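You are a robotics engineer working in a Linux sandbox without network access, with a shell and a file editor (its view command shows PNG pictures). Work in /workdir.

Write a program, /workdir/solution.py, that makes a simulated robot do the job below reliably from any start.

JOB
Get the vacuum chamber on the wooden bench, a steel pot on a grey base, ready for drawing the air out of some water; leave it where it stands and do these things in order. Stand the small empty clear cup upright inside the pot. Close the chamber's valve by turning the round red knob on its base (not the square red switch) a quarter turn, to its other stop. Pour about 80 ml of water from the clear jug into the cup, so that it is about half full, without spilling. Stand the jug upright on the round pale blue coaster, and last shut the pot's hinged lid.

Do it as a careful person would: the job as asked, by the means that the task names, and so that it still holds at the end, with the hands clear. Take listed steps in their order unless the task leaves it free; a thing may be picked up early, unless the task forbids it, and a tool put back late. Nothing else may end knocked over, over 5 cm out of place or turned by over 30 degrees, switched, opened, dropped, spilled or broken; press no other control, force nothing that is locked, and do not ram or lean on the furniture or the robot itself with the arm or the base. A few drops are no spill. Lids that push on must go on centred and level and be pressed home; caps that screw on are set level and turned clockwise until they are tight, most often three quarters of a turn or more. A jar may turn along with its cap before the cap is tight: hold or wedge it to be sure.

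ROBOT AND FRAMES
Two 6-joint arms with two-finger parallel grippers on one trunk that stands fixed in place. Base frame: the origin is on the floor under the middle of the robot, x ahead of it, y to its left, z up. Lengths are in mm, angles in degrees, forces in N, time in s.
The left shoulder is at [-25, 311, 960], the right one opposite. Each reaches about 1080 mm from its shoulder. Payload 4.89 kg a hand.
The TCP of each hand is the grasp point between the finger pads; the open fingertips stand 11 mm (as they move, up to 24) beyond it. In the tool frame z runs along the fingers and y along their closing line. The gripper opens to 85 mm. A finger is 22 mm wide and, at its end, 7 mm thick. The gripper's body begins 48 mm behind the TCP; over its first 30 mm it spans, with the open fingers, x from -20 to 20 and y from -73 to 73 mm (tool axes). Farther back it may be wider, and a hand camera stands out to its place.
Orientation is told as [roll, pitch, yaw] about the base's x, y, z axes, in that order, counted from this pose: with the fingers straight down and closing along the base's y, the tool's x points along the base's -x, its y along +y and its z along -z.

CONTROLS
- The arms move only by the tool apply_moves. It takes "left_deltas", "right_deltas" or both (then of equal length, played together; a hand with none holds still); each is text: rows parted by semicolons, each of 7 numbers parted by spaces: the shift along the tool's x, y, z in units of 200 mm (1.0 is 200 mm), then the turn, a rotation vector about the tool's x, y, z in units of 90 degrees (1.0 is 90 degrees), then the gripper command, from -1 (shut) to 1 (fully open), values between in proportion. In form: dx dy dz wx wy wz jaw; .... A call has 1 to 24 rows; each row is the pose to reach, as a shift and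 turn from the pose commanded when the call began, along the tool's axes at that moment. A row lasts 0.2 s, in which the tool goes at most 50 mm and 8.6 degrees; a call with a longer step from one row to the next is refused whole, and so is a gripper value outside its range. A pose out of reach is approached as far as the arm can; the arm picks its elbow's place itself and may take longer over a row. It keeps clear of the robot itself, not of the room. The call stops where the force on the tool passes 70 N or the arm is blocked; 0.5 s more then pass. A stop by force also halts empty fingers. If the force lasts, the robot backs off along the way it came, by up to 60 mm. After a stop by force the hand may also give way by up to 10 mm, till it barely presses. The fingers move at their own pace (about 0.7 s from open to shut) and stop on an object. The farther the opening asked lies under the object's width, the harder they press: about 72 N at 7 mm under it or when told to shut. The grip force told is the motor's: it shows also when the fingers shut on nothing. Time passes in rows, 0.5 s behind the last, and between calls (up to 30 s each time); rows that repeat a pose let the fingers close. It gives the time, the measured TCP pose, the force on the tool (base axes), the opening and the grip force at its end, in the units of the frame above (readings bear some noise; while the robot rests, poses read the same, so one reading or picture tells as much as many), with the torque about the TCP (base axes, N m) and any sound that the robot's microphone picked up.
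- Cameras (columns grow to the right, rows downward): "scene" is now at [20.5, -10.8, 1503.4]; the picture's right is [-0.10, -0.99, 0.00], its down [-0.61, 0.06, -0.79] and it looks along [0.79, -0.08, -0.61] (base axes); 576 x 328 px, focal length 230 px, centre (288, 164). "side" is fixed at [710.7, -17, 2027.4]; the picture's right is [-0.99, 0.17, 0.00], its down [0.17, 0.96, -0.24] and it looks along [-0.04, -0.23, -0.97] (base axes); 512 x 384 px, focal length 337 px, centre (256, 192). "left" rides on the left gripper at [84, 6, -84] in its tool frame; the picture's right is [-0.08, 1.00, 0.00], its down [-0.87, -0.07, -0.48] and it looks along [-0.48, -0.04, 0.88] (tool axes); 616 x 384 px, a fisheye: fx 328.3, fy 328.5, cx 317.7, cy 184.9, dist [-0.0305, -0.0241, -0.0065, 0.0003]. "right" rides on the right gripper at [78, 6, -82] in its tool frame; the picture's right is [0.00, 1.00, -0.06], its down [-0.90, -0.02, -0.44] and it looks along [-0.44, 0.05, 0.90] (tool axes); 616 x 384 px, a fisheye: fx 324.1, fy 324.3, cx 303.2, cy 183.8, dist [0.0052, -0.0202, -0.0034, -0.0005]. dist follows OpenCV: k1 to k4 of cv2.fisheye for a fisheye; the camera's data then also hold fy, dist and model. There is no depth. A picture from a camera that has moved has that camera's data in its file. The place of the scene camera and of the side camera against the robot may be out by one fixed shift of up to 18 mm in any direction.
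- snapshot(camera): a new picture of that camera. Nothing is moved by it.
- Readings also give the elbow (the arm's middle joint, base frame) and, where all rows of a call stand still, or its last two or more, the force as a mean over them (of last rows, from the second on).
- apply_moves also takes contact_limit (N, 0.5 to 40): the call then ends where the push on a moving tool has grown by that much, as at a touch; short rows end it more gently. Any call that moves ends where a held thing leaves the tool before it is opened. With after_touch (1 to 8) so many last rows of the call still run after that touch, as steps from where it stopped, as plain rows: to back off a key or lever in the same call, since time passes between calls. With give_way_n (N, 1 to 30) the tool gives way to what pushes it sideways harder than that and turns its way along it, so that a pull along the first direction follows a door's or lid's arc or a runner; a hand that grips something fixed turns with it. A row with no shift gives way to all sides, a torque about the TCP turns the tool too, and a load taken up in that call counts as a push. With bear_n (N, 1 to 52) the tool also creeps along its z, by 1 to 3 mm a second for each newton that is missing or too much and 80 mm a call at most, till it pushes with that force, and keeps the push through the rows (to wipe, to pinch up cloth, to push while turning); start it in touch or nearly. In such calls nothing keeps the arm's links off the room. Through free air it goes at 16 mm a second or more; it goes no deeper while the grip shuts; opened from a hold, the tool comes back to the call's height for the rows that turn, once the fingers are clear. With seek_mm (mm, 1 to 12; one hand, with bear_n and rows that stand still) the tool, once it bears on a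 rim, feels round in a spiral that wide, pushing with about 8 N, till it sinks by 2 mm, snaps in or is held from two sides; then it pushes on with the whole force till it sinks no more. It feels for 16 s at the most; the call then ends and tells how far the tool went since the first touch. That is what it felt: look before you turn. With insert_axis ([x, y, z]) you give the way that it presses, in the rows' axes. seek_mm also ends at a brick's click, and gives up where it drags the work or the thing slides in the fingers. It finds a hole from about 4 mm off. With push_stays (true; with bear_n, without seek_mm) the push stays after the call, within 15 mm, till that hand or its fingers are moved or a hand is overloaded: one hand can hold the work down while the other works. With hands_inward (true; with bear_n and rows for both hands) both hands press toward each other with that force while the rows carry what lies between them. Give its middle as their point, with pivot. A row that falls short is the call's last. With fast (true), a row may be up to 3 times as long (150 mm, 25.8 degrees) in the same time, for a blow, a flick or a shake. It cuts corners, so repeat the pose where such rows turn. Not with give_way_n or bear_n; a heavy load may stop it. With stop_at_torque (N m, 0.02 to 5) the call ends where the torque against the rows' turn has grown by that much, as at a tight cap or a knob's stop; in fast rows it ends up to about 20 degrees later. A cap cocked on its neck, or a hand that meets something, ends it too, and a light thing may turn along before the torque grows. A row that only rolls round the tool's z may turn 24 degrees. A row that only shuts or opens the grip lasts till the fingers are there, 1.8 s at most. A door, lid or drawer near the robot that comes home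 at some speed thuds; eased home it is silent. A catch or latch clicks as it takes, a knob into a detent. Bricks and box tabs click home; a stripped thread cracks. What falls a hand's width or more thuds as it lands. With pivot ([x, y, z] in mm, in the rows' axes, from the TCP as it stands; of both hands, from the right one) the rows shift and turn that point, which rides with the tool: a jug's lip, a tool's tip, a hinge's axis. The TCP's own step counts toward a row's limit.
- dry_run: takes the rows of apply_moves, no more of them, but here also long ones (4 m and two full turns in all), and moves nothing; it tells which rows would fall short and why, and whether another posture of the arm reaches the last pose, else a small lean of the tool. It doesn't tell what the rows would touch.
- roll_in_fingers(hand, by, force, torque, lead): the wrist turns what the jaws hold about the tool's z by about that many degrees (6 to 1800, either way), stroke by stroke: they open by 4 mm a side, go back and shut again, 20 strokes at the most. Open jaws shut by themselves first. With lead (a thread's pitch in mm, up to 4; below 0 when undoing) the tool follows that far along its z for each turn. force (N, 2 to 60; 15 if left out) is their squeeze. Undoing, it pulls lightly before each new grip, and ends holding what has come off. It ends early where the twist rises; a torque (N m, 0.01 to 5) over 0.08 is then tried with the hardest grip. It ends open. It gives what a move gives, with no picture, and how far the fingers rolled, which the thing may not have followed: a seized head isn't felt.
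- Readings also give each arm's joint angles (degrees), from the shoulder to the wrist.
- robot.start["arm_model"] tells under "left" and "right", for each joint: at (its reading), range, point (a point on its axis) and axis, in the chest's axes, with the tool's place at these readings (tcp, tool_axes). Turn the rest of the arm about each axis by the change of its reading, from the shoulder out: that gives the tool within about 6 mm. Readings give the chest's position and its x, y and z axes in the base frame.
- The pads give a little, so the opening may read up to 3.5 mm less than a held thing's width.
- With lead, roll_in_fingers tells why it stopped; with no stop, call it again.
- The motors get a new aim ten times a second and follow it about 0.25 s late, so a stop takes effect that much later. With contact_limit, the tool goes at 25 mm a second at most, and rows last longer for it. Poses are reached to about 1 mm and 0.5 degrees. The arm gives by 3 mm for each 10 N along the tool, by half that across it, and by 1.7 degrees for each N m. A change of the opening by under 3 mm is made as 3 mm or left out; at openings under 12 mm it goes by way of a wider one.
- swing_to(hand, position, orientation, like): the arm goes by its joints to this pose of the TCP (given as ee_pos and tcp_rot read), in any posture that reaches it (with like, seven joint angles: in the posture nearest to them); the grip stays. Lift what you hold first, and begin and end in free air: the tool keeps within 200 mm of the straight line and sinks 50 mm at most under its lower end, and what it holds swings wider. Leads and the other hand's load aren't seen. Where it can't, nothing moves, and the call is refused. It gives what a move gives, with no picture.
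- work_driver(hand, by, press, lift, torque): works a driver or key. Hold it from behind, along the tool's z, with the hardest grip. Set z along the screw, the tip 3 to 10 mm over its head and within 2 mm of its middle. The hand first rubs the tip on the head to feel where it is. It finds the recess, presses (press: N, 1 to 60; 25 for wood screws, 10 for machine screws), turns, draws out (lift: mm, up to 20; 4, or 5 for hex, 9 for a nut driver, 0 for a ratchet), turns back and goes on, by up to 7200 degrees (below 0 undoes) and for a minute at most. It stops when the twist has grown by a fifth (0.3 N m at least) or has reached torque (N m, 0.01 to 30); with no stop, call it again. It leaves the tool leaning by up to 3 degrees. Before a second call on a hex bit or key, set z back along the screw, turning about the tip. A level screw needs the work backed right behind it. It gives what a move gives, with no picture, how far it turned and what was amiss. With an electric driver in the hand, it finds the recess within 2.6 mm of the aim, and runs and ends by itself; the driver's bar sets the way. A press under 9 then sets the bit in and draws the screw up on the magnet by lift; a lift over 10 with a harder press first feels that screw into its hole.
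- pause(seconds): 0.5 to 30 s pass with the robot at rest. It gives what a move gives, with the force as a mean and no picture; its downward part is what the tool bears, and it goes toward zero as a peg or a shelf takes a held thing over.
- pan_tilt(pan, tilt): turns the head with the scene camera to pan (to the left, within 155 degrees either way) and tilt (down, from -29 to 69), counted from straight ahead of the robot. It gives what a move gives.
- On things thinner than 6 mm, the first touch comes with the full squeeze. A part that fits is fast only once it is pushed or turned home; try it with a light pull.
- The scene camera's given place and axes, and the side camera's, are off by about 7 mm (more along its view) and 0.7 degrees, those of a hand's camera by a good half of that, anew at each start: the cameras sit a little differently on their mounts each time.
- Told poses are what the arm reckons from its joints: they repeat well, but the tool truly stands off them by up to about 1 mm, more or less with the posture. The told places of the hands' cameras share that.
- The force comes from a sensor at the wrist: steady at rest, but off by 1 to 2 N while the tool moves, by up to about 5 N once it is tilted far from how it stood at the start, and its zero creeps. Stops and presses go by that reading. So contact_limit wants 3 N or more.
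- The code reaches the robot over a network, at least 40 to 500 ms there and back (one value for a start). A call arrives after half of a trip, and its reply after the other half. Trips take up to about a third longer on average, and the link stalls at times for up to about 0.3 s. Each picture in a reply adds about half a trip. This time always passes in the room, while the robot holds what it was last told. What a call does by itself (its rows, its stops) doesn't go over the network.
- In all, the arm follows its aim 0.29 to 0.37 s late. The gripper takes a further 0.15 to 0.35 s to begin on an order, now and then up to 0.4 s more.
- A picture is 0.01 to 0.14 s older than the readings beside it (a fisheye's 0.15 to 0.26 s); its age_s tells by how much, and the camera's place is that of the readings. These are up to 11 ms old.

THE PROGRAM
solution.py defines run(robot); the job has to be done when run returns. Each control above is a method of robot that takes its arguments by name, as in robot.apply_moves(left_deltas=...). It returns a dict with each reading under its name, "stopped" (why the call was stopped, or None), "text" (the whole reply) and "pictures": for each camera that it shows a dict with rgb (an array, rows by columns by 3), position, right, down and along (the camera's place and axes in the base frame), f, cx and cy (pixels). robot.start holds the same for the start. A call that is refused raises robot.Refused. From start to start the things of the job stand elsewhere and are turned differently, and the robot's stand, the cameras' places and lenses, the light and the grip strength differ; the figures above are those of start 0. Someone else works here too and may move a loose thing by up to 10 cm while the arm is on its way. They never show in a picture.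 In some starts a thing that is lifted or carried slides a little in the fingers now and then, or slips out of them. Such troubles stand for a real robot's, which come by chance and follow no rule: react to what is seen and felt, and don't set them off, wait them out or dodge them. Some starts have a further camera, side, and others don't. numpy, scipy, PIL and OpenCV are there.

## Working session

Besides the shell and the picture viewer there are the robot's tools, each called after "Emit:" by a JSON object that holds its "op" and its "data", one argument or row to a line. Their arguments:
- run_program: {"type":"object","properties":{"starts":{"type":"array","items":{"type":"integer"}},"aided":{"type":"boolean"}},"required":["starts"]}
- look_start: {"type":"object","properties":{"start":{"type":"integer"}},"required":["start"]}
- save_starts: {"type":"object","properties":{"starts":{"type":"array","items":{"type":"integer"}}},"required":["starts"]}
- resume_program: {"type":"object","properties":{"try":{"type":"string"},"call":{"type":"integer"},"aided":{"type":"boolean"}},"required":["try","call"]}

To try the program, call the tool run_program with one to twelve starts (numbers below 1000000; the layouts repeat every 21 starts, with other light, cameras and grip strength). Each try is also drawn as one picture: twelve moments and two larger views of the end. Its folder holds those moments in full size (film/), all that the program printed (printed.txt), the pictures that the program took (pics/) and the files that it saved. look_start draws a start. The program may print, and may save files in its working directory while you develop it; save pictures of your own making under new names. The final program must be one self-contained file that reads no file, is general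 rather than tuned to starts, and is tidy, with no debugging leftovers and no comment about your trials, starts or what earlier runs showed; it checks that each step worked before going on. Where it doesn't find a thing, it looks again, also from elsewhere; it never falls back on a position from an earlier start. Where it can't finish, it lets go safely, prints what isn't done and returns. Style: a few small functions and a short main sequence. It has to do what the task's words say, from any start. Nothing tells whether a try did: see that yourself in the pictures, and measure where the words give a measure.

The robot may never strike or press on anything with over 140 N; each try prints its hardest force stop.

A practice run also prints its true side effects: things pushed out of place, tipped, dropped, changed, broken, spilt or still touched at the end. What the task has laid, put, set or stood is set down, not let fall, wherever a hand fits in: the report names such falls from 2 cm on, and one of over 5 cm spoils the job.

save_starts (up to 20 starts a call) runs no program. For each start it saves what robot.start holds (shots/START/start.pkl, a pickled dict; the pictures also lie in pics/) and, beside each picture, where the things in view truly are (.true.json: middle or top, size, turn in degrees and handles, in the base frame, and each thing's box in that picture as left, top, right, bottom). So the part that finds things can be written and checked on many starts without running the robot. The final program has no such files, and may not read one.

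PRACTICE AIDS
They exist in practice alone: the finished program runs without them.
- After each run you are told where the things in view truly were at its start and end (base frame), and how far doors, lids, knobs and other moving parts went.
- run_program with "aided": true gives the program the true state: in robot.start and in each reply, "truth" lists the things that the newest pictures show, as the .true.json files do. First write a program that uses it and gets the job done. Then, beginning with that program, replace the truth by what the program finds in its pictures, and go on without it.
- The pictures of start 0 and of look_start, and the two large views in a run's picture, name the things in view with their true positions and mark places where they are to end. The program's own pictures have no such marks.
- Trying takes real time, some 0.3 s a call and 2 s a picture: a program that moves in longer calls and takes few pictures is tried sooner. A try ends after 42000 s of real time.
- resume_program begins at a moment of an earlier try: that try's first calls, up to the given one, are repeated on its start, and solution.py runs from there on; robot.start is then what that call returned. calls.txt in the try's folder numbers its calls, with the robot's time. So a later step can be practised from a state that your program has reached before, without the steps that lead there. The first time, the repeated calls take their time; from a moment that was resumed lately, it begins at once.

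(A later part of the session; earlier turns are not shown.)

```bash
cd /workdir && cat src/30_sight.py
```

```text
# ---------------------------------------------------------------- sight

def lens(picture, angle):
    """How far from the picture's centre, in focal lengths, a ray at this angle to the camera's axis falls."""
    if picture.get('model') == 'fisheye':
        return angle * np.polyval([*picture['dist'][::-1], 1], angle ** 2)
    return np.tan(angle)


def project(picture, points):
    x, y, z = ((points - picture['position']) @ picture[axis] for axis in ('right', 'down', 'along'))
    aside = np.hypot(x, y) + 1e-9
    scale = lens(picture, np.minimum(np.arctan2(aside, z), 1.35)) / aside
    return np.stack([picture['cx'] - 0.5 + picture['f'] * x * scale,
                     picture['cy'] - 0.5 + picture.get('fy', picture['f']) * y * scale], -1)


def on_plane(picture, pixels, height):
    """Where the pixels' rays meet the level plane at this height."""
    flat = (pixels + 0.5 - [picture['cx'], picture['cy']]) / [picture['f'], picture.get('fy', picture['f'])]
    angles, aside = np.linspace(0, 1.3, 400), np.linalg.norm(flat, axis=-1, keepdims=True) + 1e-9
    slope = np.tan(np.interp(aside, lens(picture, angles), angles)) / aside
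    rays = flat * slope @ np.array([picture['right'], picture['down']]) + picture['along']
    return picture['position'] + rays * (height - picture['position'][2]) / rays[..., 2:]


def colours(picture, pixels):
    """The logarithms of red, green and blue at a grid of pixels; NaN outside the picture."""
    if 'log' not in picture:
        picture['log'] = cv2.GaussianBlur(np.log(picture['rgb'] + np.float32(12)), (0, 0), 0.6)
    return cv2.remap(picture['log'], np.float32(pixels), None, cv2.INTER_LINEAR, borderValue=[np.nan] * 3)


@dataclass
class Outline:
    """A level loop on a thing, and how it shows: at which offsets outward of it a tone is high and low."""
    points: np.ndarray
    tone: tuple
    clear: float
    high: tuple
    low: tuple

    def distance(self, picture, frame):
        return np.linalg.norm(spot(frame, self.points[0] * Z) - picture['position'])

    def contrast(self, tone_at):
        high, low = ([tone_at(offset) for offset in offsets] for offsets in (self.high, self.low))
        return np.nan_to_num(np.min(high, axis=0) - np.max(low, axis=0)) / self.clear

    def across(self, picture, frame, offsets):
        """The loop's pixels, their outward directions, and the contrast at these offsets from each of them."""
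        def tone_at(more):
            return colours(picture, pixels[:, None] + (offsets + more)[:, None] * outward[:, None]) @ self.tone

        pixels = project(picture, spot(frame, self.points))
        zoom = max(1, 200 / self.distance(picture, frame))
        outward = unit(np.roll(pixels, -1, 0) - np.roll(pixels, 1, 0))[:, ::-1] * [-zoom, zoom]
        return pixels, outward, self.contrast(tone_at)

    def match(self, picture, frame, play=0.4):
        """How well the picture shows each point of the loop at this frame: 1 at best."""
        return np.clip(self.across(picture, frame, np.linspace(-play, play, 5))[2].max(1), -0.3, 1)

    def candidates(self, picture, frame, reach, count=6):
        """The frames within reach, on the same level, where the picture is most like the loop's round part."""
        def tone_at(more):
            i, j = np.rint(margin + way * (radius / cell + more)).astype(int)
            return plan[i:i + size, j:j + size]

        radius = np.median(np.hypot(*self.points[:, :2].T))
        cell = 1.2 * self.distance(picture, frame) / picture['f']
        margin, size = int(radius / cell) + 8, 2 * int(reach / cell) + 1
        ticks = (np.arange(size + 2 * margin) - size // 2 - margin) * cell
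        grid = np.stack(np.meshgrid(ticks, ticks, self.points[:1, 2], indexing='ij'), -1)[:, :, 0]
        plan, score = colours(picture, project(picture, spot(frame, grid))) @ np.float32(self.tone), 0
        for way in circle(1, 0, 48)[:, :2]:
            score += np.clip(self.contrast(tone_at), -0.5, 1.2)
        peaks = np.argwhere((score == maximum_filter(score, 21)) & (score > 0))
        peaks = sorted(peaks, key=lambda peak: -score[tuple(peak)])[:count]
        return [frame @ shift([*(peak - size // 2) * cell, 0]) for peak in peaks]

    def fit(self, picture, frame, leeway, spans=(10, 6, 4, 2)):
        """Moves the frame until the loop lies on its picture. leeway: its likely shifts and turns, by its own axes."""
        def moved(change):
            return frame @ shift(middle + change[:3] * leeway[:3]) @ turn(change[3:] * leeway[3:], 1) @ shift(-middle)

        def misfit(change):
            off = ((project(picture, spot(moved(change), self.points)) - pixels) * outward).sum(1) / (outward ** 2).sum(1)
            return np.r_[(off - offsets[contrast.argmax(1)]) * np.clip(contrast.max(1), 0, 1), change]

        middle, change = self.points[0] * Z, np.zeros(6)
        for span in spans:
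            offsets = np.linspace(-span, span, 41)
            pixels, outward, contrast = self.across(picture, moved(change), offsets)
            change = least_squares(misfit, change, loss='cauchy', f_scale=span / 4).x
        return moved(change)

    def find(self, picture, frame, reach, leeway, angles=(0,), needed=0.55):
        """The frame near this one at which the loop shows best, if it shows well enough anywhere."""
        def match(frame):
            return self.match(picture, frame).mean()

        frames = [self.fit(picture, max((place @ turn(Z, angle) for angle in angles),
                                        key=lambda turned: self.match(picture, turned, 2).mean()), leeway)
                  for place in (self.candidates(picture, frame, reach) if reach else [frame])]
        return max((frame for frame in frames if match(frame) > needed), key=match, default=None)


SPOUT = 11.2 * np.exp(-(np.fft.fftfreq(72, 1 / 360) / 19.5) ** 2)
POT_RIM = Outline(circle(76.3, 149.6), (0, 1, 0), 0.25, high=(1.6,), low=(-1.6,))
CUP_RIM = Outline(circle(33.2, CUP_TOP), (-0.2, 0, 1), 0.12, high=(-1.6,), low=(1.6, 3.5))
JUG_RIM = Outline(circle(38.9 + SPOUT, JUG_TOP), (0.5, 0.5, 0), 0.15, high=(-3, 3), low=(0,))
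COASTER_EDGE = Outline(circle(45.4, COASTER_TOP), (-0.5, 0, 1), 0.2, high=(-4, -1.6), low=(1.6, 4))


def red_spots(picture, height):
    """The middles of the red patches in the picture, taken to lie at this height, and the patches' widths."""
    redness = cv2.GaussianBlur(np.log(picture['rgb'] + 25.0) @ [1, -1.7, 0.7], (0, 0), 0.8)
    _, _, sizes, middles = cv2.connectedComponentsWithStats(np.uint8(redness > np.median(redness) + 0.22))
    places = on_plane(picture, middles[1:], height)
    return zip(places, np.sqrt(sizes[1:, 4]) * np.linalg.norm(places - picture['position'], axis=1) / picture['f'])


def find_chamber(picture):
    """Looks for two red spots, as far apart as knob and switch, with a pale gauge between and a grey body behind."""
    def likeness(frame):
        gauge, base, rim, bench = colours(picture, project(picture, spot(frame, [
            circle(4, 25, 12) - 112 * X, circle(88, 50, 12), circle(55, POT_TOP, 12),
            np.linspace([-150, -100, 0], [-150, 100, 0], 12)])))
        greyer = (np.median(bench, axis=0) - np.r_[base, rim]) @ [1, 0, -1]
        return np.nan_to_num(np.clip(greyer / 0.25, 0, 1).mean() * np.clip((gauge.mean() - base.mean()) / 0.1, 0.5, 1))

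    spots = [place for place, width in red_spots(picture, USUAL_BENCH + KNOB[2]) if 6 < width < 40]
    frames = [shift(knob) @ turn(Z, bearing(switch - knob) - bearing(SWITCH - KNOB)) @ shift(-KNOB)
              for knob, switch in product(spots, spots) if 118 < np.linalg.norm(switch - knob) < 156]
    return max((frame for frame in frames if likeness(frame) > 0.75), key=likeness, default=None)


def find_knob(picture, chamber):
    """The chamber's frame, turned so that the knob lies where it is seen."""
    patch = KNOB + 4.3 * X
    for place, width in red_spots(picture, chamber[2, 3] + KNOB[2]):
        turned = chamber @ turn(Z, bearing(spot(np.linalg.inv(chamber), place)) - bearing(patch))
        if 14 < width < 30 and np.linalg.norm(spot(turned, patch) - place) < 7 and turned[:, 0] @ chamber[:, 0] > 0.97:
            return turned
    return None


def find_rim(picture, chamber):
    for height in (0, 12, -12, 25, -25):
        if (frame := POT_RIM.find(picture, chamber @ shift(height * Z), 90, [30, 30, 30, 0, 0, 0], needed=0.8)) is not None:
            return frame
    return None


def find_cup(picture, frame, reach):
    return CUP_RIM.find(picture, frame, reach, [20, 20, 0, 0, 0, 0], needed=0.62)


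def find_coaster(picture, frame, reach):
    return COASTER_EDGE.find(picture, frame, reach, [20, 20, 0, 0, 0, 0])


def find_jug(picture, frame, reach):
    """From near by, the spout must be seen as well, as it tells where the handle is."""
    if not reach:
        return JUG_RIM.find(picture, frame, 0, [3, 3, 1, 0, 0, 0.5], needed=0.45)
    frame = JUG_RIM.find(picture, frame, reach, [20, 20, 3, 0, 0, 20], range(0, 360, 10))
    if frame is None or reach > NEAR or JUG_RIM.match(picture, frame)[SPOUT > 3].mean() > 0.75:
        return frame
    return None


def find_held_jug(picture, frame):
    """The jug's frame near the expected one, allowing for any slide of its handle between flat fingers."""
    def slid(out, down, tilt):
        return frame @ shift(HANDLE + [out, 0, -down]) @ turn(Y, tilt) @ shift(-HANDLE)

    for slides in ([(0, 0, 0)], product(range(-12, 21, 4), range(-8, 41, 4), range(-24, 43, 6))):
        guesses = sorted((slid(*slide) for slide in slides), key=lambda guess: -JUG_RIM.match(picture, guess, 3).mean())
        fits = [JUG_RIM.fit(picture, guess, [4, 1, 4, 0.3, 6, 0.3]) for guess in guesses[:4]]
        scores = [JUG_RIM.match(picture, fit).mean() for fit in fits]
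        if max(scores) > 0.45:
            return fits[np.argmax(scores)]
    return None


def water_in_cup(picture, cup):
    """The millilitres in the cup, by the height at which the water's blue-green edge lies on its wall."""
    cup = CUP_RIM.fit(picture, cup, [5, 5, 0, 0, 0, 0], spans=(5, 3, 2))
    levels = np.arange(1.5, 68, 0.5)
    radii = np.interp(levels, [1.5, CUP_TOP], [23.4, 30.8])
    far_side = spot(cup, circle(1, 0)) @ unit(cup[:3, 3] - picture['position'])
    edges = [Outline(circle(radius - 0.8, level), (-1, 0.6, 0.4), 0.05, high=(0,), low=(4,)) for radius, level in zip(radii, levels)]
    scores = [edge.across(picture, cup, np.zeros(1))[2][far_side > far_side.mean()].mean() for edge in edges]
    return np.pi * (radii[:np.argmax(scores)] ** 2).sum() * 0.5 / 1000 if max(scores) > 0.8 else 0.0
```

```bash
cd /workdir && cat src/40_hand.py
```

```text
# ---------------------------------------------------------------- the robot at the bench

@dataclass(eq=False)
class Thing:
    """A loose thing: how to see it, on which side of the chamber to look first, and its shape."""
    name: str
    find: Callable
    side: int
    top: float
    balls: np.ndarray
    open_gap: float = 0.0
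    grip_gap: float = 0.0
    release_gap: float = 0.0
    pace: dict = None
    find_held: Callable = None
    frame: np.ndarray = None


class Hand:
    """One arm, with its gripper and its camera. While it has a load, grip is the tool's pose in the load's frame."""

    def __init__(self, robot, name, side):
        self.robot, self.name, self.side, self.reply = robot, name, side, robot.start
        self.gap, self.camera_error = 85.0, np.zeros(3)
        self.load, self.grip, self.first_grip, self.way_back = None, None, None, []
        self.rest = arm_at(side, [REST_JOINTS])[0][0]
        self.at_rest = cluster(robot_balls(side, [REST_JOINTS], self.gap))

    def reading(self, key):
        return np.array(self.reply[f'{self.name}_{key}'])

    @property
    def pose(self):
        pose = shift(self.reading('ee_pos'))
        pose[:3, :3] = Rotation.from_euler('xyz', self.reading('tcp_rot'), degrees=True).as_matrix() * [-1, 1, -1]
        return pose

    def joints(self, *poses):
        return joints_for(self.side, np.array(poses))

    def effort(self, goal):
        """The largest turn that a joint has to make to reach the goal."""
        return np.abs(np.diff(self.joints(self.pose, goal), axis=0)).max()

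    def move(self, *way, stride=44, swivel=7.5, **limits):
        """Goes through the poses. Tells whether one of the limits ended the move; any other stop is a failure."""
        steps = stepped([self.pose, *way], stride, swivel)
        for part in np.array_split(steps, -(-len(steps) // 20)):
            rows = np.linalg.inv(self.pose) @ part
            rows = np.c_[rows[:, :3, 3] / 200, Rotation.from_matrix(rows[:, :3, :3]).as_rotvec(degrees=True) / 90]
            text = ';'.join(' '.join(f'{value:.5f}' for value in [*row, self.gap / 42.5 - 1]) for row in rows)
            self.reply = self.robot.apply_moves(**{f'{self.name}_deltas': text}, **limits)
            stopped = self.reply['stopped']
            if stopped and limits and 'left the tool' not in stopped:
                return True
            if stopped or between(self.pose, part[-1]) > 25:
                raise Failed(stopped or f'the {self.name} hand fell short of its aim')
        return False

    def set_gap(self, gap):
        self.gap = gap
        self.move(self.pose)

    def holds(self):
        return self.reading('grasp_force') > 8 and self.reading('finger_gap') > max(self.gap + 1, 8)

    def picture(self):
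        picture = self.robot.snapshot(camera=self.name)['pictures'][self.name]
        return {**picture, 'position': picture['position'] - self.pose[:3, :3] @ self.camera_error}

    def approach(self, thing, way_in):
        """Goes in with a look before each leg. Backs out again if the thing is no longer where it was."""
        way_out = []
        for pose in way_in[1:]:
            way_out.insert(0, self.pose)
            seen = thing.find(self.picture(), thing.frame, 0)
            if seen is None or between(seen, thing.frame) > 8:
                break
            thing.frame = seen
            if self.move(seen @ pose, stride=5, swivel=4, contact_limit=6) and between(self.pose, seen @ pose) > 5:
                break
        else:
            return True
        self.move(*way_out, stride=15)
        return False

    def grasp(self, thing):
        self.set_gap(thing.grip_gap)
        self.load, self.grip, self.way_back = thing, np.linalg.inv(thing.frame) @ self.pose, [thing.frame]
        self.check_load()
        self.first_grip = self.grip

    def check_load(self):
        """Notes where the load is now, and tells whether it has slid in the fingers."""
        load = self.load
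        load.frame = self.pose @ np.linalg.inv(self.grip)
        if not self.holds():
            raise Failed(f'the {load.name} is not in the fingers')
        seen = load.find_held and load.find_held(self.picture(), load.frame)
        if seen is None or np.abs(moved_balls(seen, load.balls) - moved_balls(load.frame, load.balls)).max() < 3:
            return False
        load.frame, self.grip = seen, np.linalg.inv(seen) @ self.pose
        return True

    def carry(self, frames, most_slide=10):
        """Leads the load gently through the frames, in short legs, making up for any slide."""
        frames, upsets = stepped([self.pose, *frames @ self.grip], 14, 5) @ np.linalg.inv(self.grip), 0
        while len(frames):
            leg = frames[:min(4, len(self.way_back))] @ self.grip
            upset = self.move(*leg, **self.load.pace) | self.check_load()
            passed = between(leg, self.pose).argmin() if upset else len(leg)
            self.way_back[:0], frames, upsets = frames[:passed][::-1], frames[passed:], upsets + upset
            if between(self.grip, self.first_grip) > most_slide or upsets > 10:
                raise Failed(f'the {self.load.name} slides in the fingers or catches on something')

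    def set_down(self):
        """Lowers the load until it is borne, lets go of it and backs off."""
        if not (self.move(shift(-30 * Z) @ self.pose, stride=1.6, contact_limit=5) or self.check_load()):
            raise Failed(f'nothing bears the {self.load.name} where it should stand')
        self.load.frame = self.pose @ np.linalg.inv(self.grip)
        self.set_gap(self.load.release_gap)
        self.load = None


class Bench:
    """The robot and what it knows of the things in front of it."""

    def __init__(self, robot):
        self.robot, self.hands = robot, [Hand(robot, 'left', -1), Hand(robot, 'right', 1)]
        self.chamber, self.knob_turned, self.tilt, self.filled = None, 0, CARRY_TILT + 3, False
        self.cup = Thing('cup', find_cup, -1, CUP_TOP, np.array([[0, 0, 42, 34.0]]), 85, 60, 71, dict(stride=15, swivel=5.5))
        jug_balls = np.r_[np.c_[circle(33, 21, 8), [15] * 8], JUG_BALLS]
        self.jug = Thing('jug', find_jug, 1, JUG_TOP, jug_balls, 45, 0, 45, dict(stride=5, swivel=2.6, contact_limit=6), find_held_jug)
        self.coaster = Thing('coaster', find_coaster, 1, COASTER_TOP, np.array([[0, 0, 0, COASTER_TOP]]))

    def other(self, hand):
        return self.hands[hand is self.hands[0]]

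    def obstacles(self, hand, but=None):
        """What the hand has to keep clear of while the other one rests. It stays high over the bench's back part."""
        def at(x, y=0):
            return self.chamber @ shift([x, y, 0])

        things = [thing for thing in (self.cup, self.jug, self.coaster) if thing.frame is not None]
        back = max([110] + [(np.linalg.inv(at(0)) @ thing.frame)[0, 3] + 85 for thing in things if thing.side > 0])
        robot = [block(shift(-40 * X), 1600, radius=35), cluster(HEAD_BALL), self.other(hand).at_rest]
        room = [block(at(0), 0, 9000, 9000), block(at(960), 2000, 1000, 9000), block(at(800), 250, 1000, 9000),
                block(at(back + 500, 700), 280, 1000, 1000)]
        chamber = [block(at(-5), 50, 210, 200), block(at(0), POT_TOP, radius=POT_RADIUS, hollow=True)]
        if but != 'lid':
            chamber += [block(at(102), 305, 26, 176), block(at(102), 335, 26, 110)]
        return robot + room + chamber + [cluster(moved_balls(t.frame, t.balls)) for t in things if t is not but]

    def travel(self, hand, goal, alone=True):
        """Brings an empty hand to the goal by its joints, drawing the arm in and up as far as is needed."""
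        other = self.other(hand)
        if alone and between(other.pose, other.rest) > 10:
            self.travel(other, other.rest, alone=False)
        obstacles = self.obstacles(hand) + [cluster(robot_balls(other.side, other.joints(other.pose), other.gap))]
        hand.move(*first(routes(hand.side, hand.pose, goal, obstacles, hand.gap, slack=20), 'get there'))

    def views(self, hands, point, distances, slants, headings=COMPASS, rolls=range(-180, 180, 45), busy=()):
        """Hands and poses that see the point freely, from a direction within the slants. The easiest come first."""
        def pose(distance, heading, lean, roll):
            return shift(point) @ pointing(heading, lean) @ turn(Z, roll) @ shift(-CAMERA - distance * SIGHT)

        def cost(hand, distance, *angles):
            goal = pose(distance, *angles)
            slant = np.degrees(np.arccos(-goal[2, :3] @ SIGHT))
            if not slants[0] <= slant <= slants[1]:
                return np.inf
            line_of_sight = np.array([[*CAMERA + far * SIGHT, far / 7] for far in range(40, distance - 85, 25)])
            return (strain(hand.side, [goal], obstacles[hand], 85, line_of_sight)
                    + hand.effort(goal) / 500 + distance / 300 + slant / 100)

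        obstacles = {hand: [*self.obstacles(hand), *busy] for hand in hands}
        return [(hand, pose(*rest)) for hand, *rest in ranked(cost, hands, distances, headings, (0, 15, 30, 45), rolls)]

    def look(self, hand, pose):
        hand.gap = 85.0
        self.travel(hand, pose)
        return hand.picture()

    def sight(self, thing, frame, reach, tries=3, slant=42):
        """Looks for the thing round the frame, from one side after another until it is seen. Gives its frame or None."""
        views = self.views(self.hands, spot(frame, thing.top * Z), [350] if reach > NEAR else [210, 290], (0, slant))
        if not views:
            return None
        while (seen := thing.find(self.look(*views[0]), frame, reach)) is None:
            views = [view for view in views if between(view[1] @ shift(CAMERA), views[0][1] @ shift(CAMERA)) > 70]
            if not views or not (tries := tries - 1):
                return None
        thing.frame = seen
        return seen

    def locate(self, thing):
        """Finds a loose thing on the bench: where it was last seen, else anywhere along it."""
        places = [self.chamber @ shift([x, thing.side * y, 0]) for x, y in SEARCH_PLACES]
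        if thing.frame is not None:
            places.insert(0, shift([*thing.frame[:2, 3], self.chamber[2, 3]]) @ turn(Z, bearing(thing.frame[:, 0])))
        for place in places:
            if self.sight(thing, place, FAR, tries=1) is not None and self.sight(thing, thing.frame, NEAR) is not None:
                return
        raise Failed(f'the {thing.name} is nowhere to be seen standing upright')

    def take(self, thing, plan):
        """Grips the thing. plan gives a hand and its way in, and perhaps more; all that is passed on."""
        for _ in range(4):
            hand, way_in, *rest = plan()
            hand.gap = thing.open_gap
            self.travel(hand, thing.frame @ way_in[0])
            if hand.approach(thing, way_in):
                hand.grasp(thing)
                return hand, way_in, *rest
            self.locate(thing)
        raise Failed(f'the {thing.name} does not stay where it is seen')

    def put_back(self, hand):
        """Sets a load down where it is if it all but stands on the bench, else where it was taken."""
        hand.check_load()
        if hand.load.frame[2, 3] > self.chamber[2, 3] + 12 or hand.load.frame[2, 2] < 0.99:
            hand.carry(np.array([*hand.way_back[:-1], shift(12 * Z) @ hand.way_back[-1]]), most_slide=np.inf)
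        hand.set_down()

    def clear_hands(self):
        """Puts back whatever is held, backs off and brings both arms to rest."""
        for hand in sorted(self.hands, key=Hand.holds) if self.chamber is not None else []:
            if hand.holds() and hand.load:
                self.put_back(hand)
            elif hand.holds() or hand.load:
                hand.set_gap(hand.load.release_gap if hand.load else 30)
            hand.load = None
            if between(hand.pose, hand.rest) > 10:
                backed = shift(40 * Z) @ hand.pose @ shift(-50 * Z)
                if strain(hand.side, [hand.pose, backed], [], hand.gap, slack=5) < np.inf:
                    hand.move(backed, stride=20)
                self.travel(hand, hand.rest, alone=False)
```

```bash
cd /workdir && cat src/50_steps.py; cat dev/log.py dev/nopour.py
```

```text
# ---------------------------------------------------------------- the steps

def spot_chamber(bench):
    """Finds the chamber roughly with the head's camera."""
    picture = bench.robot.snapshot(camera='scene')['pictures']['scene']
    for pan, tilt in [(0, 45), (30, 45), (-30, 45), (0, 62), (60, 45), (-60, 45), (0, 30)]:
        bench.chamber = find_chamber(picture)
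        if bench.chamber is not None:
            return
        bench.robot.pan_tilt(pan=pan, tilt=tilt)
        picture = bench.robot.snapshot(camera='scene')['pictures']['scene']
    raise Failed('the chamber is nowhere to be seen')


def measure_chamber(bench):
    """Sees the pot's rim with each hand turned several ways. That gives its place and the cameras' errors."""
    rows, seen = [np.c_[np.zeros((6, 3)), np.eye(6) / 8]], [np.zeros(6)]
    for hand, roll in product(bench.hands, (-110, 0, 110)):
        rim, hand.camera_error = spot(bench.chamber, POT_TOP * Z), np.zeros(3)
        outward = bearing(rim - SHOULDER * [1, hand.side, 1])
        views = bench.views([hand], rim, [220, 270], (25, 55), outward + np.arange(-30, 31, 15), [roll])
        chamber = find_rim(bench.look(*views[0]), bench.chamber) if views else None
        if chamber is not None:
            bench.chamber = chamber
            rows.append(np.hstack([np.eye(3)] + [hand.pose[:3, :3] * (hand is which) for which in bench.hands]))
            seen.append(chamber[:3, 3])
    if len(seen) < 5:
        raise Failed("the pot's rim is not seen well enough")
    middle, *errors = np.linalg.lstsq(np.vstack(rows), np.concatenate(seen), rcond=None)[0].reshape(3, 3)
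    bench.chamber[:3, 3] = middle
    for hand, error in zip(bench.hands, errors):
        hand.camera_error = error


def survey(bench):
    spot_chamber(bench)
    measure_chamber(bench)
    bench.locate(bench.jug)


def cup_way(bench, grip, swing):
    """The cup's frames from its stand to just over the pot's floor, with the knuckles in the middle of the pot."""
    here, there = bench.cup.frame, bench.chamber @ turn(Z, swing) @ shift(34 * grip[:3, 2] * [1, 1, 0])
    return np.array([here, shift(190 * Z) @ here, shift(190 * Z) @ there, shift((POT_FLOOR + 18) * Z) @ there])


def plan_cup(bench):
    def way_in(heading, lean):
        return np.array([shift(CUP_GRIP * Z) @ pointing(heading, lean) @ shift(-back * Z) for back in (100, 42, 0)])

    def cost(hand, heading, lean, swing):
        way, obstacles = way_in(heading, lean), bench.obstacles(hand, but=cup)
        return (strain(hand.side, cup.frame @ way, obstacles, cup.open_gap) + abs(lean) / 40 + abs(swing) / 900
                + strain(hand.side, cup_way(bench, way[-1], swing) @ way[-1], obstacles, cup.release_gap,
                         moved_balls(np.linalg.inv(way[-1]), cup.balls)))

    cup = bench.cup
    options = ranked(cost, bench.hands, COMPASS, (0, 12, -12, 22, -22, 32), (0, 45, -45, 90, -90))
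    hand, heading, lean, swing = first(options, 'bring the cup into the pot')
    return hand, way_in(heading, lean), swing


def stand_cup(bench):
    """Brings the cup into the pot, unless it is there already, and sees that it stands upright in it."""
    cup = bench.cup
    if cup.frame is None or np.hypot(*(cup.frame - bench.chamber)[:2, 3]) > POT_RADIUS:
        bench.locate(cup)
        hand, way_in, swing = bench.take(cup, lambda: plan_cup(bench))
        frames = cup_way(bench, way_in[-1], swing)
        hand.carry(frames)
        hand.set_down()
        hand.move(frames[-2] @ hand.grip, stride=20)
    if bench.sight(cup, bench.chamber @ shift(POT_FLOOR * Z), 40, slant=25) is None:
        raise Failed('the cup is not seen upright in the pot')


def knob_pose(bench, lean, twist, back=0):
    return bench.chamber @ shift(KNOB - 10 * X) @ turn(X, twist) @ pointing(0, lean) @ shift(-(16 + back) * Z)


def close_valve(bench):
    """Turns the knob anticlockwise, stroke by stroke, until its stop is felt."""
    def cost(hand, lean, middle):
        way = [knob_pose(bench, lean, middle + twist, back) for twist, back in [(0, 90), (0, 0), (20, 0), (-20, 0)]]
        return strain(hand.side, way, bench.obstacles(hand), 30) + abs(lean - 30) / 200 + abs(middle) / 50

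    hand, lean, middle = first(ranked(cost, bench.hands, (15, 20, 25, 30, 35, 40, 50), (0, 10, -10)), 'reach the knob')
    bench.travel(hand, knob_pose(bench, lean, middle, 90))
    for back in (90, 60, 120):
        hand.move(knob_pose(bench, lean, middle, back))
        chamber = find_knob(hand.picture(), bench.chamber)
        if chamber is not None:
            break
    else:
        raise Failed('the knob is not seen')
    bench.chamber, hand.gap = chamber, 30
    hand.move(knob_pose(bench, lean, middle, 30), stride=15)
    if hand.move(knob_pose(bench, lean, middle), stride=4, contact_limit=7):
        raise Failed('the fingers met something on their way to the knob')
    for _ in range(5):
        hand.move(*[knob_pose(bench, lean, middle + twist) for twist in (0, 10, 20)])
        hand.set_gap(16)
        if not hand.holds():
            raise Failed('the fingers missed the knob')
        start = hand.pose
        stiff = hand.move(*[knob_pose(bench, lean, middle + twist) for twist in range(15, -21, -5)],
                          swivel=2.1, stop_at_torque=0.25)
        bench.knob_turned += np.degrees(np.arccos(np.clip(start[:3, 1] @ hand.pose[:3, 1], -1, 1)))
        if stiff and bench.knob_turned > 85:
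            break
        hand.set_gap(30)
    else:
        raise Failed("the knob's stop is not felt")
    axle = bench.chamber @ shift(KNOB)
    hand.set_gap(19)
    hand.move(axle @ turn(X, -4) @ np.linalg.inv(axle) @ hand.pose, swivel=1)
    hand.set_gap(30)
    hand.move(hand.pose @ shift(-40 * Z), knob_pose(bench, lean, middle, 90), stride=25)


def jug_way_in(lean):
    """In the jug's frame: along the fingers onto its handle, their tips against its neck, the camera on its rim."""
    out, up = JUG_GRIPS[lean]
    aim = pointing(0, lean) @ turn(Z, 180)
    view, grip = shift(JUG_TOP * Z) @ aim @ shift(-CAMERA - 190 * SIGHT), shift([-out, 0, up]) @ aim
    return np.array([view, shift(15 * Z) @ grip @ shift(-85 * Z), grip @ shift(-50 * Z), grip])


def jug_strain(bench, hand, way_in, frames):
    """The strain of gripping the jug where the frames begin, and of carrying it through them."""
    obstacles, load = bench.obstacles(hand, but=bench.jug), moved_balls(np.linalg.inv(way_in[-1]), bench.jug.balls)
    return (strain(hand.side, frames[0] @ way_in, obstacles, bench.jug.open_gap)
            + strain(hand.side, frames @ way_in[-1], obstacles, HANDLE_WIDTH, load)
            + between(frames[1:] @ way_in[1], frames[:-1] @ way_in[1]).sum() / 1500)


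def tilted_jug(bench, heading, tilt):
    """The jug with its lip over the cup, as low as the pot's rim allows."""
    frame = bench.cup.frame @ turn(Z, heading) @ shift(-LIP_SHORT * X)
    to_rim = POT_RADIUS + (frame - bench.chamber)[:3, 3] @ frame[:3, 0]
    return frame @ shift((POT_TOP - POT_FLOOR + 10 + to_rim / np.tan(np.radians(tilt))) * Z) @ turn(Y, tilt) @ shift(-LIP)


def jug_way(bench, stand, heading, laps):
    """The jug's frames from a stand to the pot: low and upright to the chamber's side, then tilted and over it."""
    ready, stand_here = tilted_jug(bench, heading, CARRY_TILT), np.linalg.inv(bench.chamber) @ stand
    start = np.r_[stand_here[:3, 3] + 30 * Z, bearing(stand_here[:, 0])]
    end = np.r_[BESIDE * [1, np.sign(start[1]), 1] + 40 * Z, start[3] + (heading - start[3]) % 360 - 360 * laps]
    low = [bench.chamber @ shift(place) @ turn(Z, angle) for *place, angle in np.linspace(start, end, 12)]
    aside = (spot(low[-1], 85 * Z) - spot(ready, 85 * Z)) * [1, 1, 0]
    return np.array([stand, shift(14 * Z) @ stand, *low, shift(aside + 10 * Z) @ ready, shift(10 * Z) @ ready, ready])


def ways_to_coaster(bench, hand, way_in, heading):
    """The jug's frames from the pot to the coaster. The easiest ways come first."""
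    def frames(facing, laps):
        return jug_way(bench, bench.coaster.frame @ shift(COASTER_TOP * Z) @ turn(Z, facing), heading, laps)

    options = ranked(lambda *option: jug_strain(bench, hand, way_in, frames(*option)), COMPASS, (0, 1))
    return [frames(*option)[::-1] for option in options]


def pour_plans(bench, stand):
    """Each plan is a hand, its way in, the spout's heading, the way round, and the other hand's view of the cup."""
    def frames(heading, laps):
        return np.r_[jug_way(bench, stand, heading, laps), [tilted_jug(bench, heading, t) for t in (55, 66, LAST_TILT)]]

    def cost(hand, lean, *way):
        return jug_strain(bench, hand, jug_way_in(lean), frames(*way)) + abs(lean - 45) / 100

    for hand, lean, heading, laps in ranked(cost, bench.hands, JUG_GRIPS, range(-110, 111, 10), (0, 1)):
        way_in, watcher = jug_way_in(lean), bench.other(hand)
        busy = cluster(robot_balls(hand.side, hand.joints(*frames(heading, laps)[-4:] @ way_in[-1]), HANDLE_WIDTH,
                                   moved_balls(np.linalg.inv(way_in[-1]), bench.jug.balls)) + [0, 0, 0, 8])
        if ways_to_coaster(bench, hand, way_in, heading):
            for _, view in bench.views([watcher], spot(bench.cup.frame, 45 * Z), [260, 320, 400], (24, 38), busy=[busy])[:8]:
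                if list(routes(watcher.side, watcher.rest, view, [*bench.obstacles(watcher, bench.jug), busy], 85)):
                    yield hand, way_in, heading, laps, view


def shift_plans(bench, goal, angles):
    """Each plan is a hand, its way in and the jug's frames that bring it to the goal, turned by one of the angles."""
    def frames(angle):
        stand = bench.jug.frame
        low = [shift((goal - stand)[:3, 3] * part + 28 * Z) @ stand @ turn(Z, angle * part) for part in np.linspace(0, 1, 13)]
        return np.array([stand, *low, shift(-14 * Z) @ low[-1], shift(-28 * Z) @ low[-1]])

    def cost(hand, lean, angle):
        return sum(jug_strain(bench, hand, jug_way_in(lean), frames(angle)[::order]) for order in (1, -1))

    for hand, lean, angle in ranked(cost, bench.hands, JUG_GRIPS, angles):
        yield hand, jug_way_in(lean), frames(angle)


def turn_plans(bench):
    """Plans that turn the jug, on the spot or nearer to the chamber, so that it can be poured from."""
    jug = bench.jug.frame
    nearer = [shift(share * (spot(bench.chamber, BESIDE) - jug[:3, 3])) @ jug for share in (0.5, 1)]
    stands = [jug] + [stand for stand in nearer if between(stand, bench.coaster.frame) > 105]
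    for angle, stand in product(sorted(COMPASS, key=abs), stands):
        plans = list(shift_plans(bench, stand, [angle]))
        if plans and all(any(pour_plans(bench, stand @ turn(Z, angle + error))) for error in (-10, 10)):
            yield from plans


def fill_cup(bench, hand, heading, watcher):
    """Tips the jug a little farther each time, and reads the level in the cup once the water is calm again."""
    while (missing := WANTED_ML - water_in_cup(watcher.picture(), bench.cup.frame)) > 6:
        bench.tilt += min(3, missing / ML_PER_DEGREE) - 2 * hand.check_load()
        if between(hand.grip, hand.first_grip) > 10:
            raise Failed('the jug slides in the fingers')
        if bench.tilt > LAST_TILT + 10:
            raise Failed(f'{missing:.0f} ml are still missing with the jug tipped all the way')
        for tilt, seconds in [(bench.tilt, 2.5), (bench.tilt - 6, 1.5)]:
            hand.move(tilted_jug(bench, heading, tilt) @ hand.grip, swivel=1.5)
            bench.robot.pause(seconds=seconds)
    bench.filled = True


def put_jug(bench, hand, way_in, frames):
    hand.carry(frames[:-1], most_slide=10 if frames[0][2, 2] > 0.9 else np.inf)
    hand.set_down()
    hand.move(*hand.pose @ np.linalg.inv(way_in[-1]) @ way_in[2:0:-1], stride=15)


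def pour_water(bench):
    """Fills the cup half, and brings the jug to the coaster in the same grip."""
    if bench.filled:
        return
    jug = bench.jug
    for thing in (bench.coaster, jug):
        bench.locate(thing)
    if not any(pour_plans(bench, jug.frame)):
        put_jug(bench, *bench.take(jug, lambda: first(turn_plans(bench), 'turn the jug to hand')))
        bench.locate(jug)
    hand, way_in, heading, laps, view = bench.take(jug, lambda: first(pour_plans(bench, jug.frame), 'pour'))
    there = jug_way(bench, hand.way_back[0], heading, laps)
    back = first(ways_to_coaster(bench, hand, way_in, heading), 'reach the coaster')
    hand.carry(there)
    watcher = bench.other(hand)
    watcher.gap = 85
    bench.travel(watcher, view, alone=False)
    fill_cup(bench, hand, heading, watcher)
    hand.move(there[-1] @ hand.grip, swivel=3)
    bench.travel(watcher, watcher.rest, alone=False)
    put_jug(bench, hand, way_in, back)


def stand_jug(bench):
    """Sees that the jug stands on the coaster, and sets it there if it doesn't."""
    for _ in range(3):
        bench.locate(bench.jug)
        goal = bench.coaster.frame @ shift(COASTER_TOP * Z)
        if between(bench.jug.frame, goal) < 14 and bench.jug.frame[2, 3] > goal[2, 3] - 4:
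            return
        bench.sight(bench.coaster, bench.coaster.frame, NEAR)
        goal = bench.coaster.frame @ shift(COASTER_TOP * Z)
        put_jug(bench, *bench.take(bench.jug, lambda: first(shift_plans(bench, goal, COMPASS[::2]), 'reach the coaster')))
    raise Failed('the jug does not stay on the coaster')


def shut_lid(bench):
    """Hooks the fingertips behind the lid's top edge, leads it down, and presses it home by its handle."""
    def arc(heading, lean, on_lid, on_tool, openings):
        places = [spot(shift(HINGE) @ turn(Y, opening), on_lid) for opening in openings]
        return [bench.chamber @ shift(place) @ pointing(heading, lean) @ shift(-np.array(on_tool)) for place in places]

    def leading(*aim):
        way = arc(*aim, LID_EDGE, [11, 0, 24], range(106, 9, -6))
        return [shift(45 * Z) @ way[0], *way, way[-1] @ shift(-55 * Z)]

    def cost(hand, heading, lean):
        return strain(hand.side, leading(heading, lean), bench.obstacles(hand, 'lid'), 14) + abs(heading) / 50 + lean / 100

    hand, *aim = first(ranked(cost, bench.hands, (0, 15, -15, 30, -30), (25, 35, 45)), 'reach the lid')
    above, behind, *down = leading(*aim)
    over, shut, beyond = arc(*aim, LID_HANDLE, [0, 0, 28.5], (16, 0, -4))
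    hand.gap = 14
    bench.travel(hand, above)
    if hand.move(behind, stride=5, contact_limit=6):
        raise Failed('the fingers met something on their way behind the lid')
    hand.move(*down, over, stride=10)
    for force in (8, 20, 40):
        if hand.move(beyond, stride=2.5, contact_limit=force) and between(hand.pose, shut) < 4:
            return
    raise Failed('the lid is not felt lying on the rim')


def attempt(bench, step, tries=4):
    """Does a step, beginning anew with clear hands after a mishap. Tells whether it was done."""
    for failures in range(tries):
        try:
            if failures:
                bench.clear_hands()
            step(bench)
            return True
        except (Failed, bench.robot.Refused) as mishap:
            print(f'{step.__name__}: {mishap}')
    return False


def run(robot):
    bench = Bench(robot)
    steps = [survey, stand_cup, close_valve, pour_water, stand_jug, shut_lid]
    while steps and attempt(bench, steps[0]):
        steps.pop(0)
    attempt(bench, Bench.clear_hands)
    print('Not done: ' + ', '.join(step.__name__.replace('_', ' ') for step in steps) if steps else 'All done.')


# ================= development logging
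import pickle, sys, traceback, time
DEV = dict(T={}, pics=[], t=0)
def true_frames():
    T = DEV['T']
    if 'mixing cup' not in T: return {}
    z = T['vacuum chamber pot']['top'][2] - 56; a = T['vacuum chamber pot']['yaw'] + 90
    fr = lambda p, dz, a: shift([p[0], p[1], p[2] - dz]) @ turn(Z, a)
    return dict(chamber=fr(T['vacuum chamber pot']['top'], 56, a), cup=fr(T['mixing cup']['centre'], 35, a),
                jug=fr(T['water jug']['centre'], 84, T['water jug']['yaw'] + 180) @ shift(19.2*X), coaster=fr(T['resin coaster']['centre'], 4, a))
class Spy:
    def __init__(s, robot):
        s.r, s.start, s.Refused, s.was = robot, robot.start, robot.Refused, {}; s.note(robot.start); s.f = open('log.txt', 'w'); s.n = 0
    def note(s, rep):
        out = ''
        for t in rep.get('truth', []):
            DEV['T'][t['name']] = t
            if t['name'] in ('mixing cup', 'water jug', 'resin coaster', 'vacuum chamber vent valve dial', 'vacuum chamber lid'):
                v = t['now'] if 'now' in t else ([int(x) for x in t['centre']], t['yaw'], t.get('tilt'))
                if s.was.get(t['name']) != v: out += f" {t['name'].split()[-1]}={v}"
                s.was[t['name']] = v
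        return out
    def __getattr__(s, name):
        def call(**k):
            t0 = time.time(); rep = getattr(s.r, name)(**k); ch = s.note(rep); s.n += 1
            st = [f.name for f in traceback.extract_stack() if f.name not in ('call', 'move', 'attempt', '<lambda>')]; st = '>'.join(st[len(st) - st[::-1].index('run'):])
            h = 'left' if 'left_deltas' in k else 'right' if 'right_deltas' in k else None; DEV['t'] = rep.get('time', DEV['t'])
            line = f"{s.n} t={DEV['t']} ({time.time() - t0:.0f}s) {st} {name if not h else h[0]} { {a: b for a, b in k.items() if 'deltas' not in a} or ''}"
            if h: line += f" {rep[h + '_ee_pos']} {rep[h + '_tcp_rot']} F{rep[h + '_force']} gap {rep[h + '_finger_gap']}/{rep[h + '_grasp_force']}"
            if name == 'pause': line += f" {rep.get('left_mean force')} {rep.get('right_mean force')}"
            extra = {a: str(v)[:90] for a, v in rep.items() if not a.startswith(('left_', 'right_', 'chest', 'head', 'left joints', 'right joints')) and a not in ('text', 'time', 'stopped', 'truth', 'pictures')}
            print(line, (extra or '') if name != 'snapshot' else f"pic{len(DEV['pics'])}", ch, file=s.f, flush=True)
            if name == 'snapshot':
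                hands = {x.name: x.pose for x in DEV['bench'].hands}
                DEV['pics'].append({**rep['pictures'][k['camera']], 'cam': k['camera'], 'tag': st, 'true': true_frames(), 'truth': dict(DEV['T']), 'pose': hands, 'errors': {x.name: x.camera_error for x in DEV['bench'].hands}})
            return rep
        return call
def stub(n):
    def f(p, g, reach):
        F = true_frames()[n]
        if n != 'jug': F[:3, :3] = g[:3, :3]
        return F if between(F, g) < reach and DEV['T'][{'cup': 'mixing cup', 'jug': 'water jug', 'coaster': 'resin coaster'}[n]].get('tilt', 0) < 10 else None
    return f
def spied(name, f):
    def g(picture, *a):
        t0 = time.time(); r = f(picture, *a); DEV['pics'][-1].setdefault('calls', []).append((name, a, r))
        v = r if np.ndim(r) < 2 else np.r_[r[:3, 3], bearing(r[:, 0])]
        O = dict(cup=CUP_RIM, jug=JUG_RIM, coaster=COASTER_EDGE, rim=POT_RIM).get(name.split('_')[-1])
        if name == 'find_held_jug' and r is not None:
            D = np.linalg.inv(a[0]) @ r; v = np.r_[spot(D, HANDLE) - HANDLE, Rotation.from_matrix(D[:3, :3]).as_rotvec(degrees=True), np.degrees(np.arccos(min(1, r[2, 2])))]
        if O and np.ndim(r) == 2: v = np.r_[v, round(100 * O.match(picture, r).mean())]
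        print('   ', name, None if v is None else np.round(v, 1).tolist(), f'{time.time() - t0:.1f}s', file=DEV['spy'].f, flush=True); return r
    return g
_run, _init = run, Bench.__init__
def _spy_init(self, robot): _init(self, robot); DEV['bench'] = self
Bench.__init__ = _spy_init
def run(robot):
    G = globals()
    for n in ('find_cup', 'find_jug', 'find_coaster', 'find_chamber', 'find_rim', 'find_knob', 'water_in_cup', 'find_held_jug'): G[n] = spied(n, G[n])
    DEV['spy'] = Spy(robot)
    try: _run(DEV['spy'])
    finally: pickle.dump(DEV['pics'], open('pics.pkl', 'wb')); print('camera errors', [h.camera_error.round(1).tolist() for h in DEV['bench'].hands])
def fill_cup(bench, hand, heading, watcher):
    for tilt in (48, 52, 45):
        water_in_cup(watcher.picture(), bench.cup.frame)
        hand.move(tilted_jug(bench, heading, tilt) @ hand.grip, swivel=1.5); bench.robot.pause(seconds=6); hand.check_load()
    bench.filled = True
```

```bash
cd /workdir && cat src/*.py dev/log.py dev/nopour.py > solution.py && python -c "import solution" && cat dev/lg.sh && ls runs
```

```text
#!/bin/bash
# lg.sh run from to
awk -v a=$2 -v b=$3 '/^[0-9]/{n=$1} n>=a && n<=b' runs/$1/log.txt | sed "s/'stopped in row \([0-9]*\) ([a-z]* hand)': /STOP\1 /; s/the force on the tool changed by as much as was asked[^}]*/touch/; s/{'camera': //; s/'contact_limit': /cl/; s/ ([0-9]*s)//; s/\.[0-9]\([],]\)/\1/g; s/, /,/g" | cut -c1-${4:-200}
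003_start9
004_start9
005_start9
006_start9
007_start13
007_start9
008_start13
008_start9
009_start13
010_start9
011_start0
011_start14
011_start4
012_start22
012_start23
012_start24
012_start26
012_start27
012_start28
012_start29
012_start31
012_start32
012_start33
```

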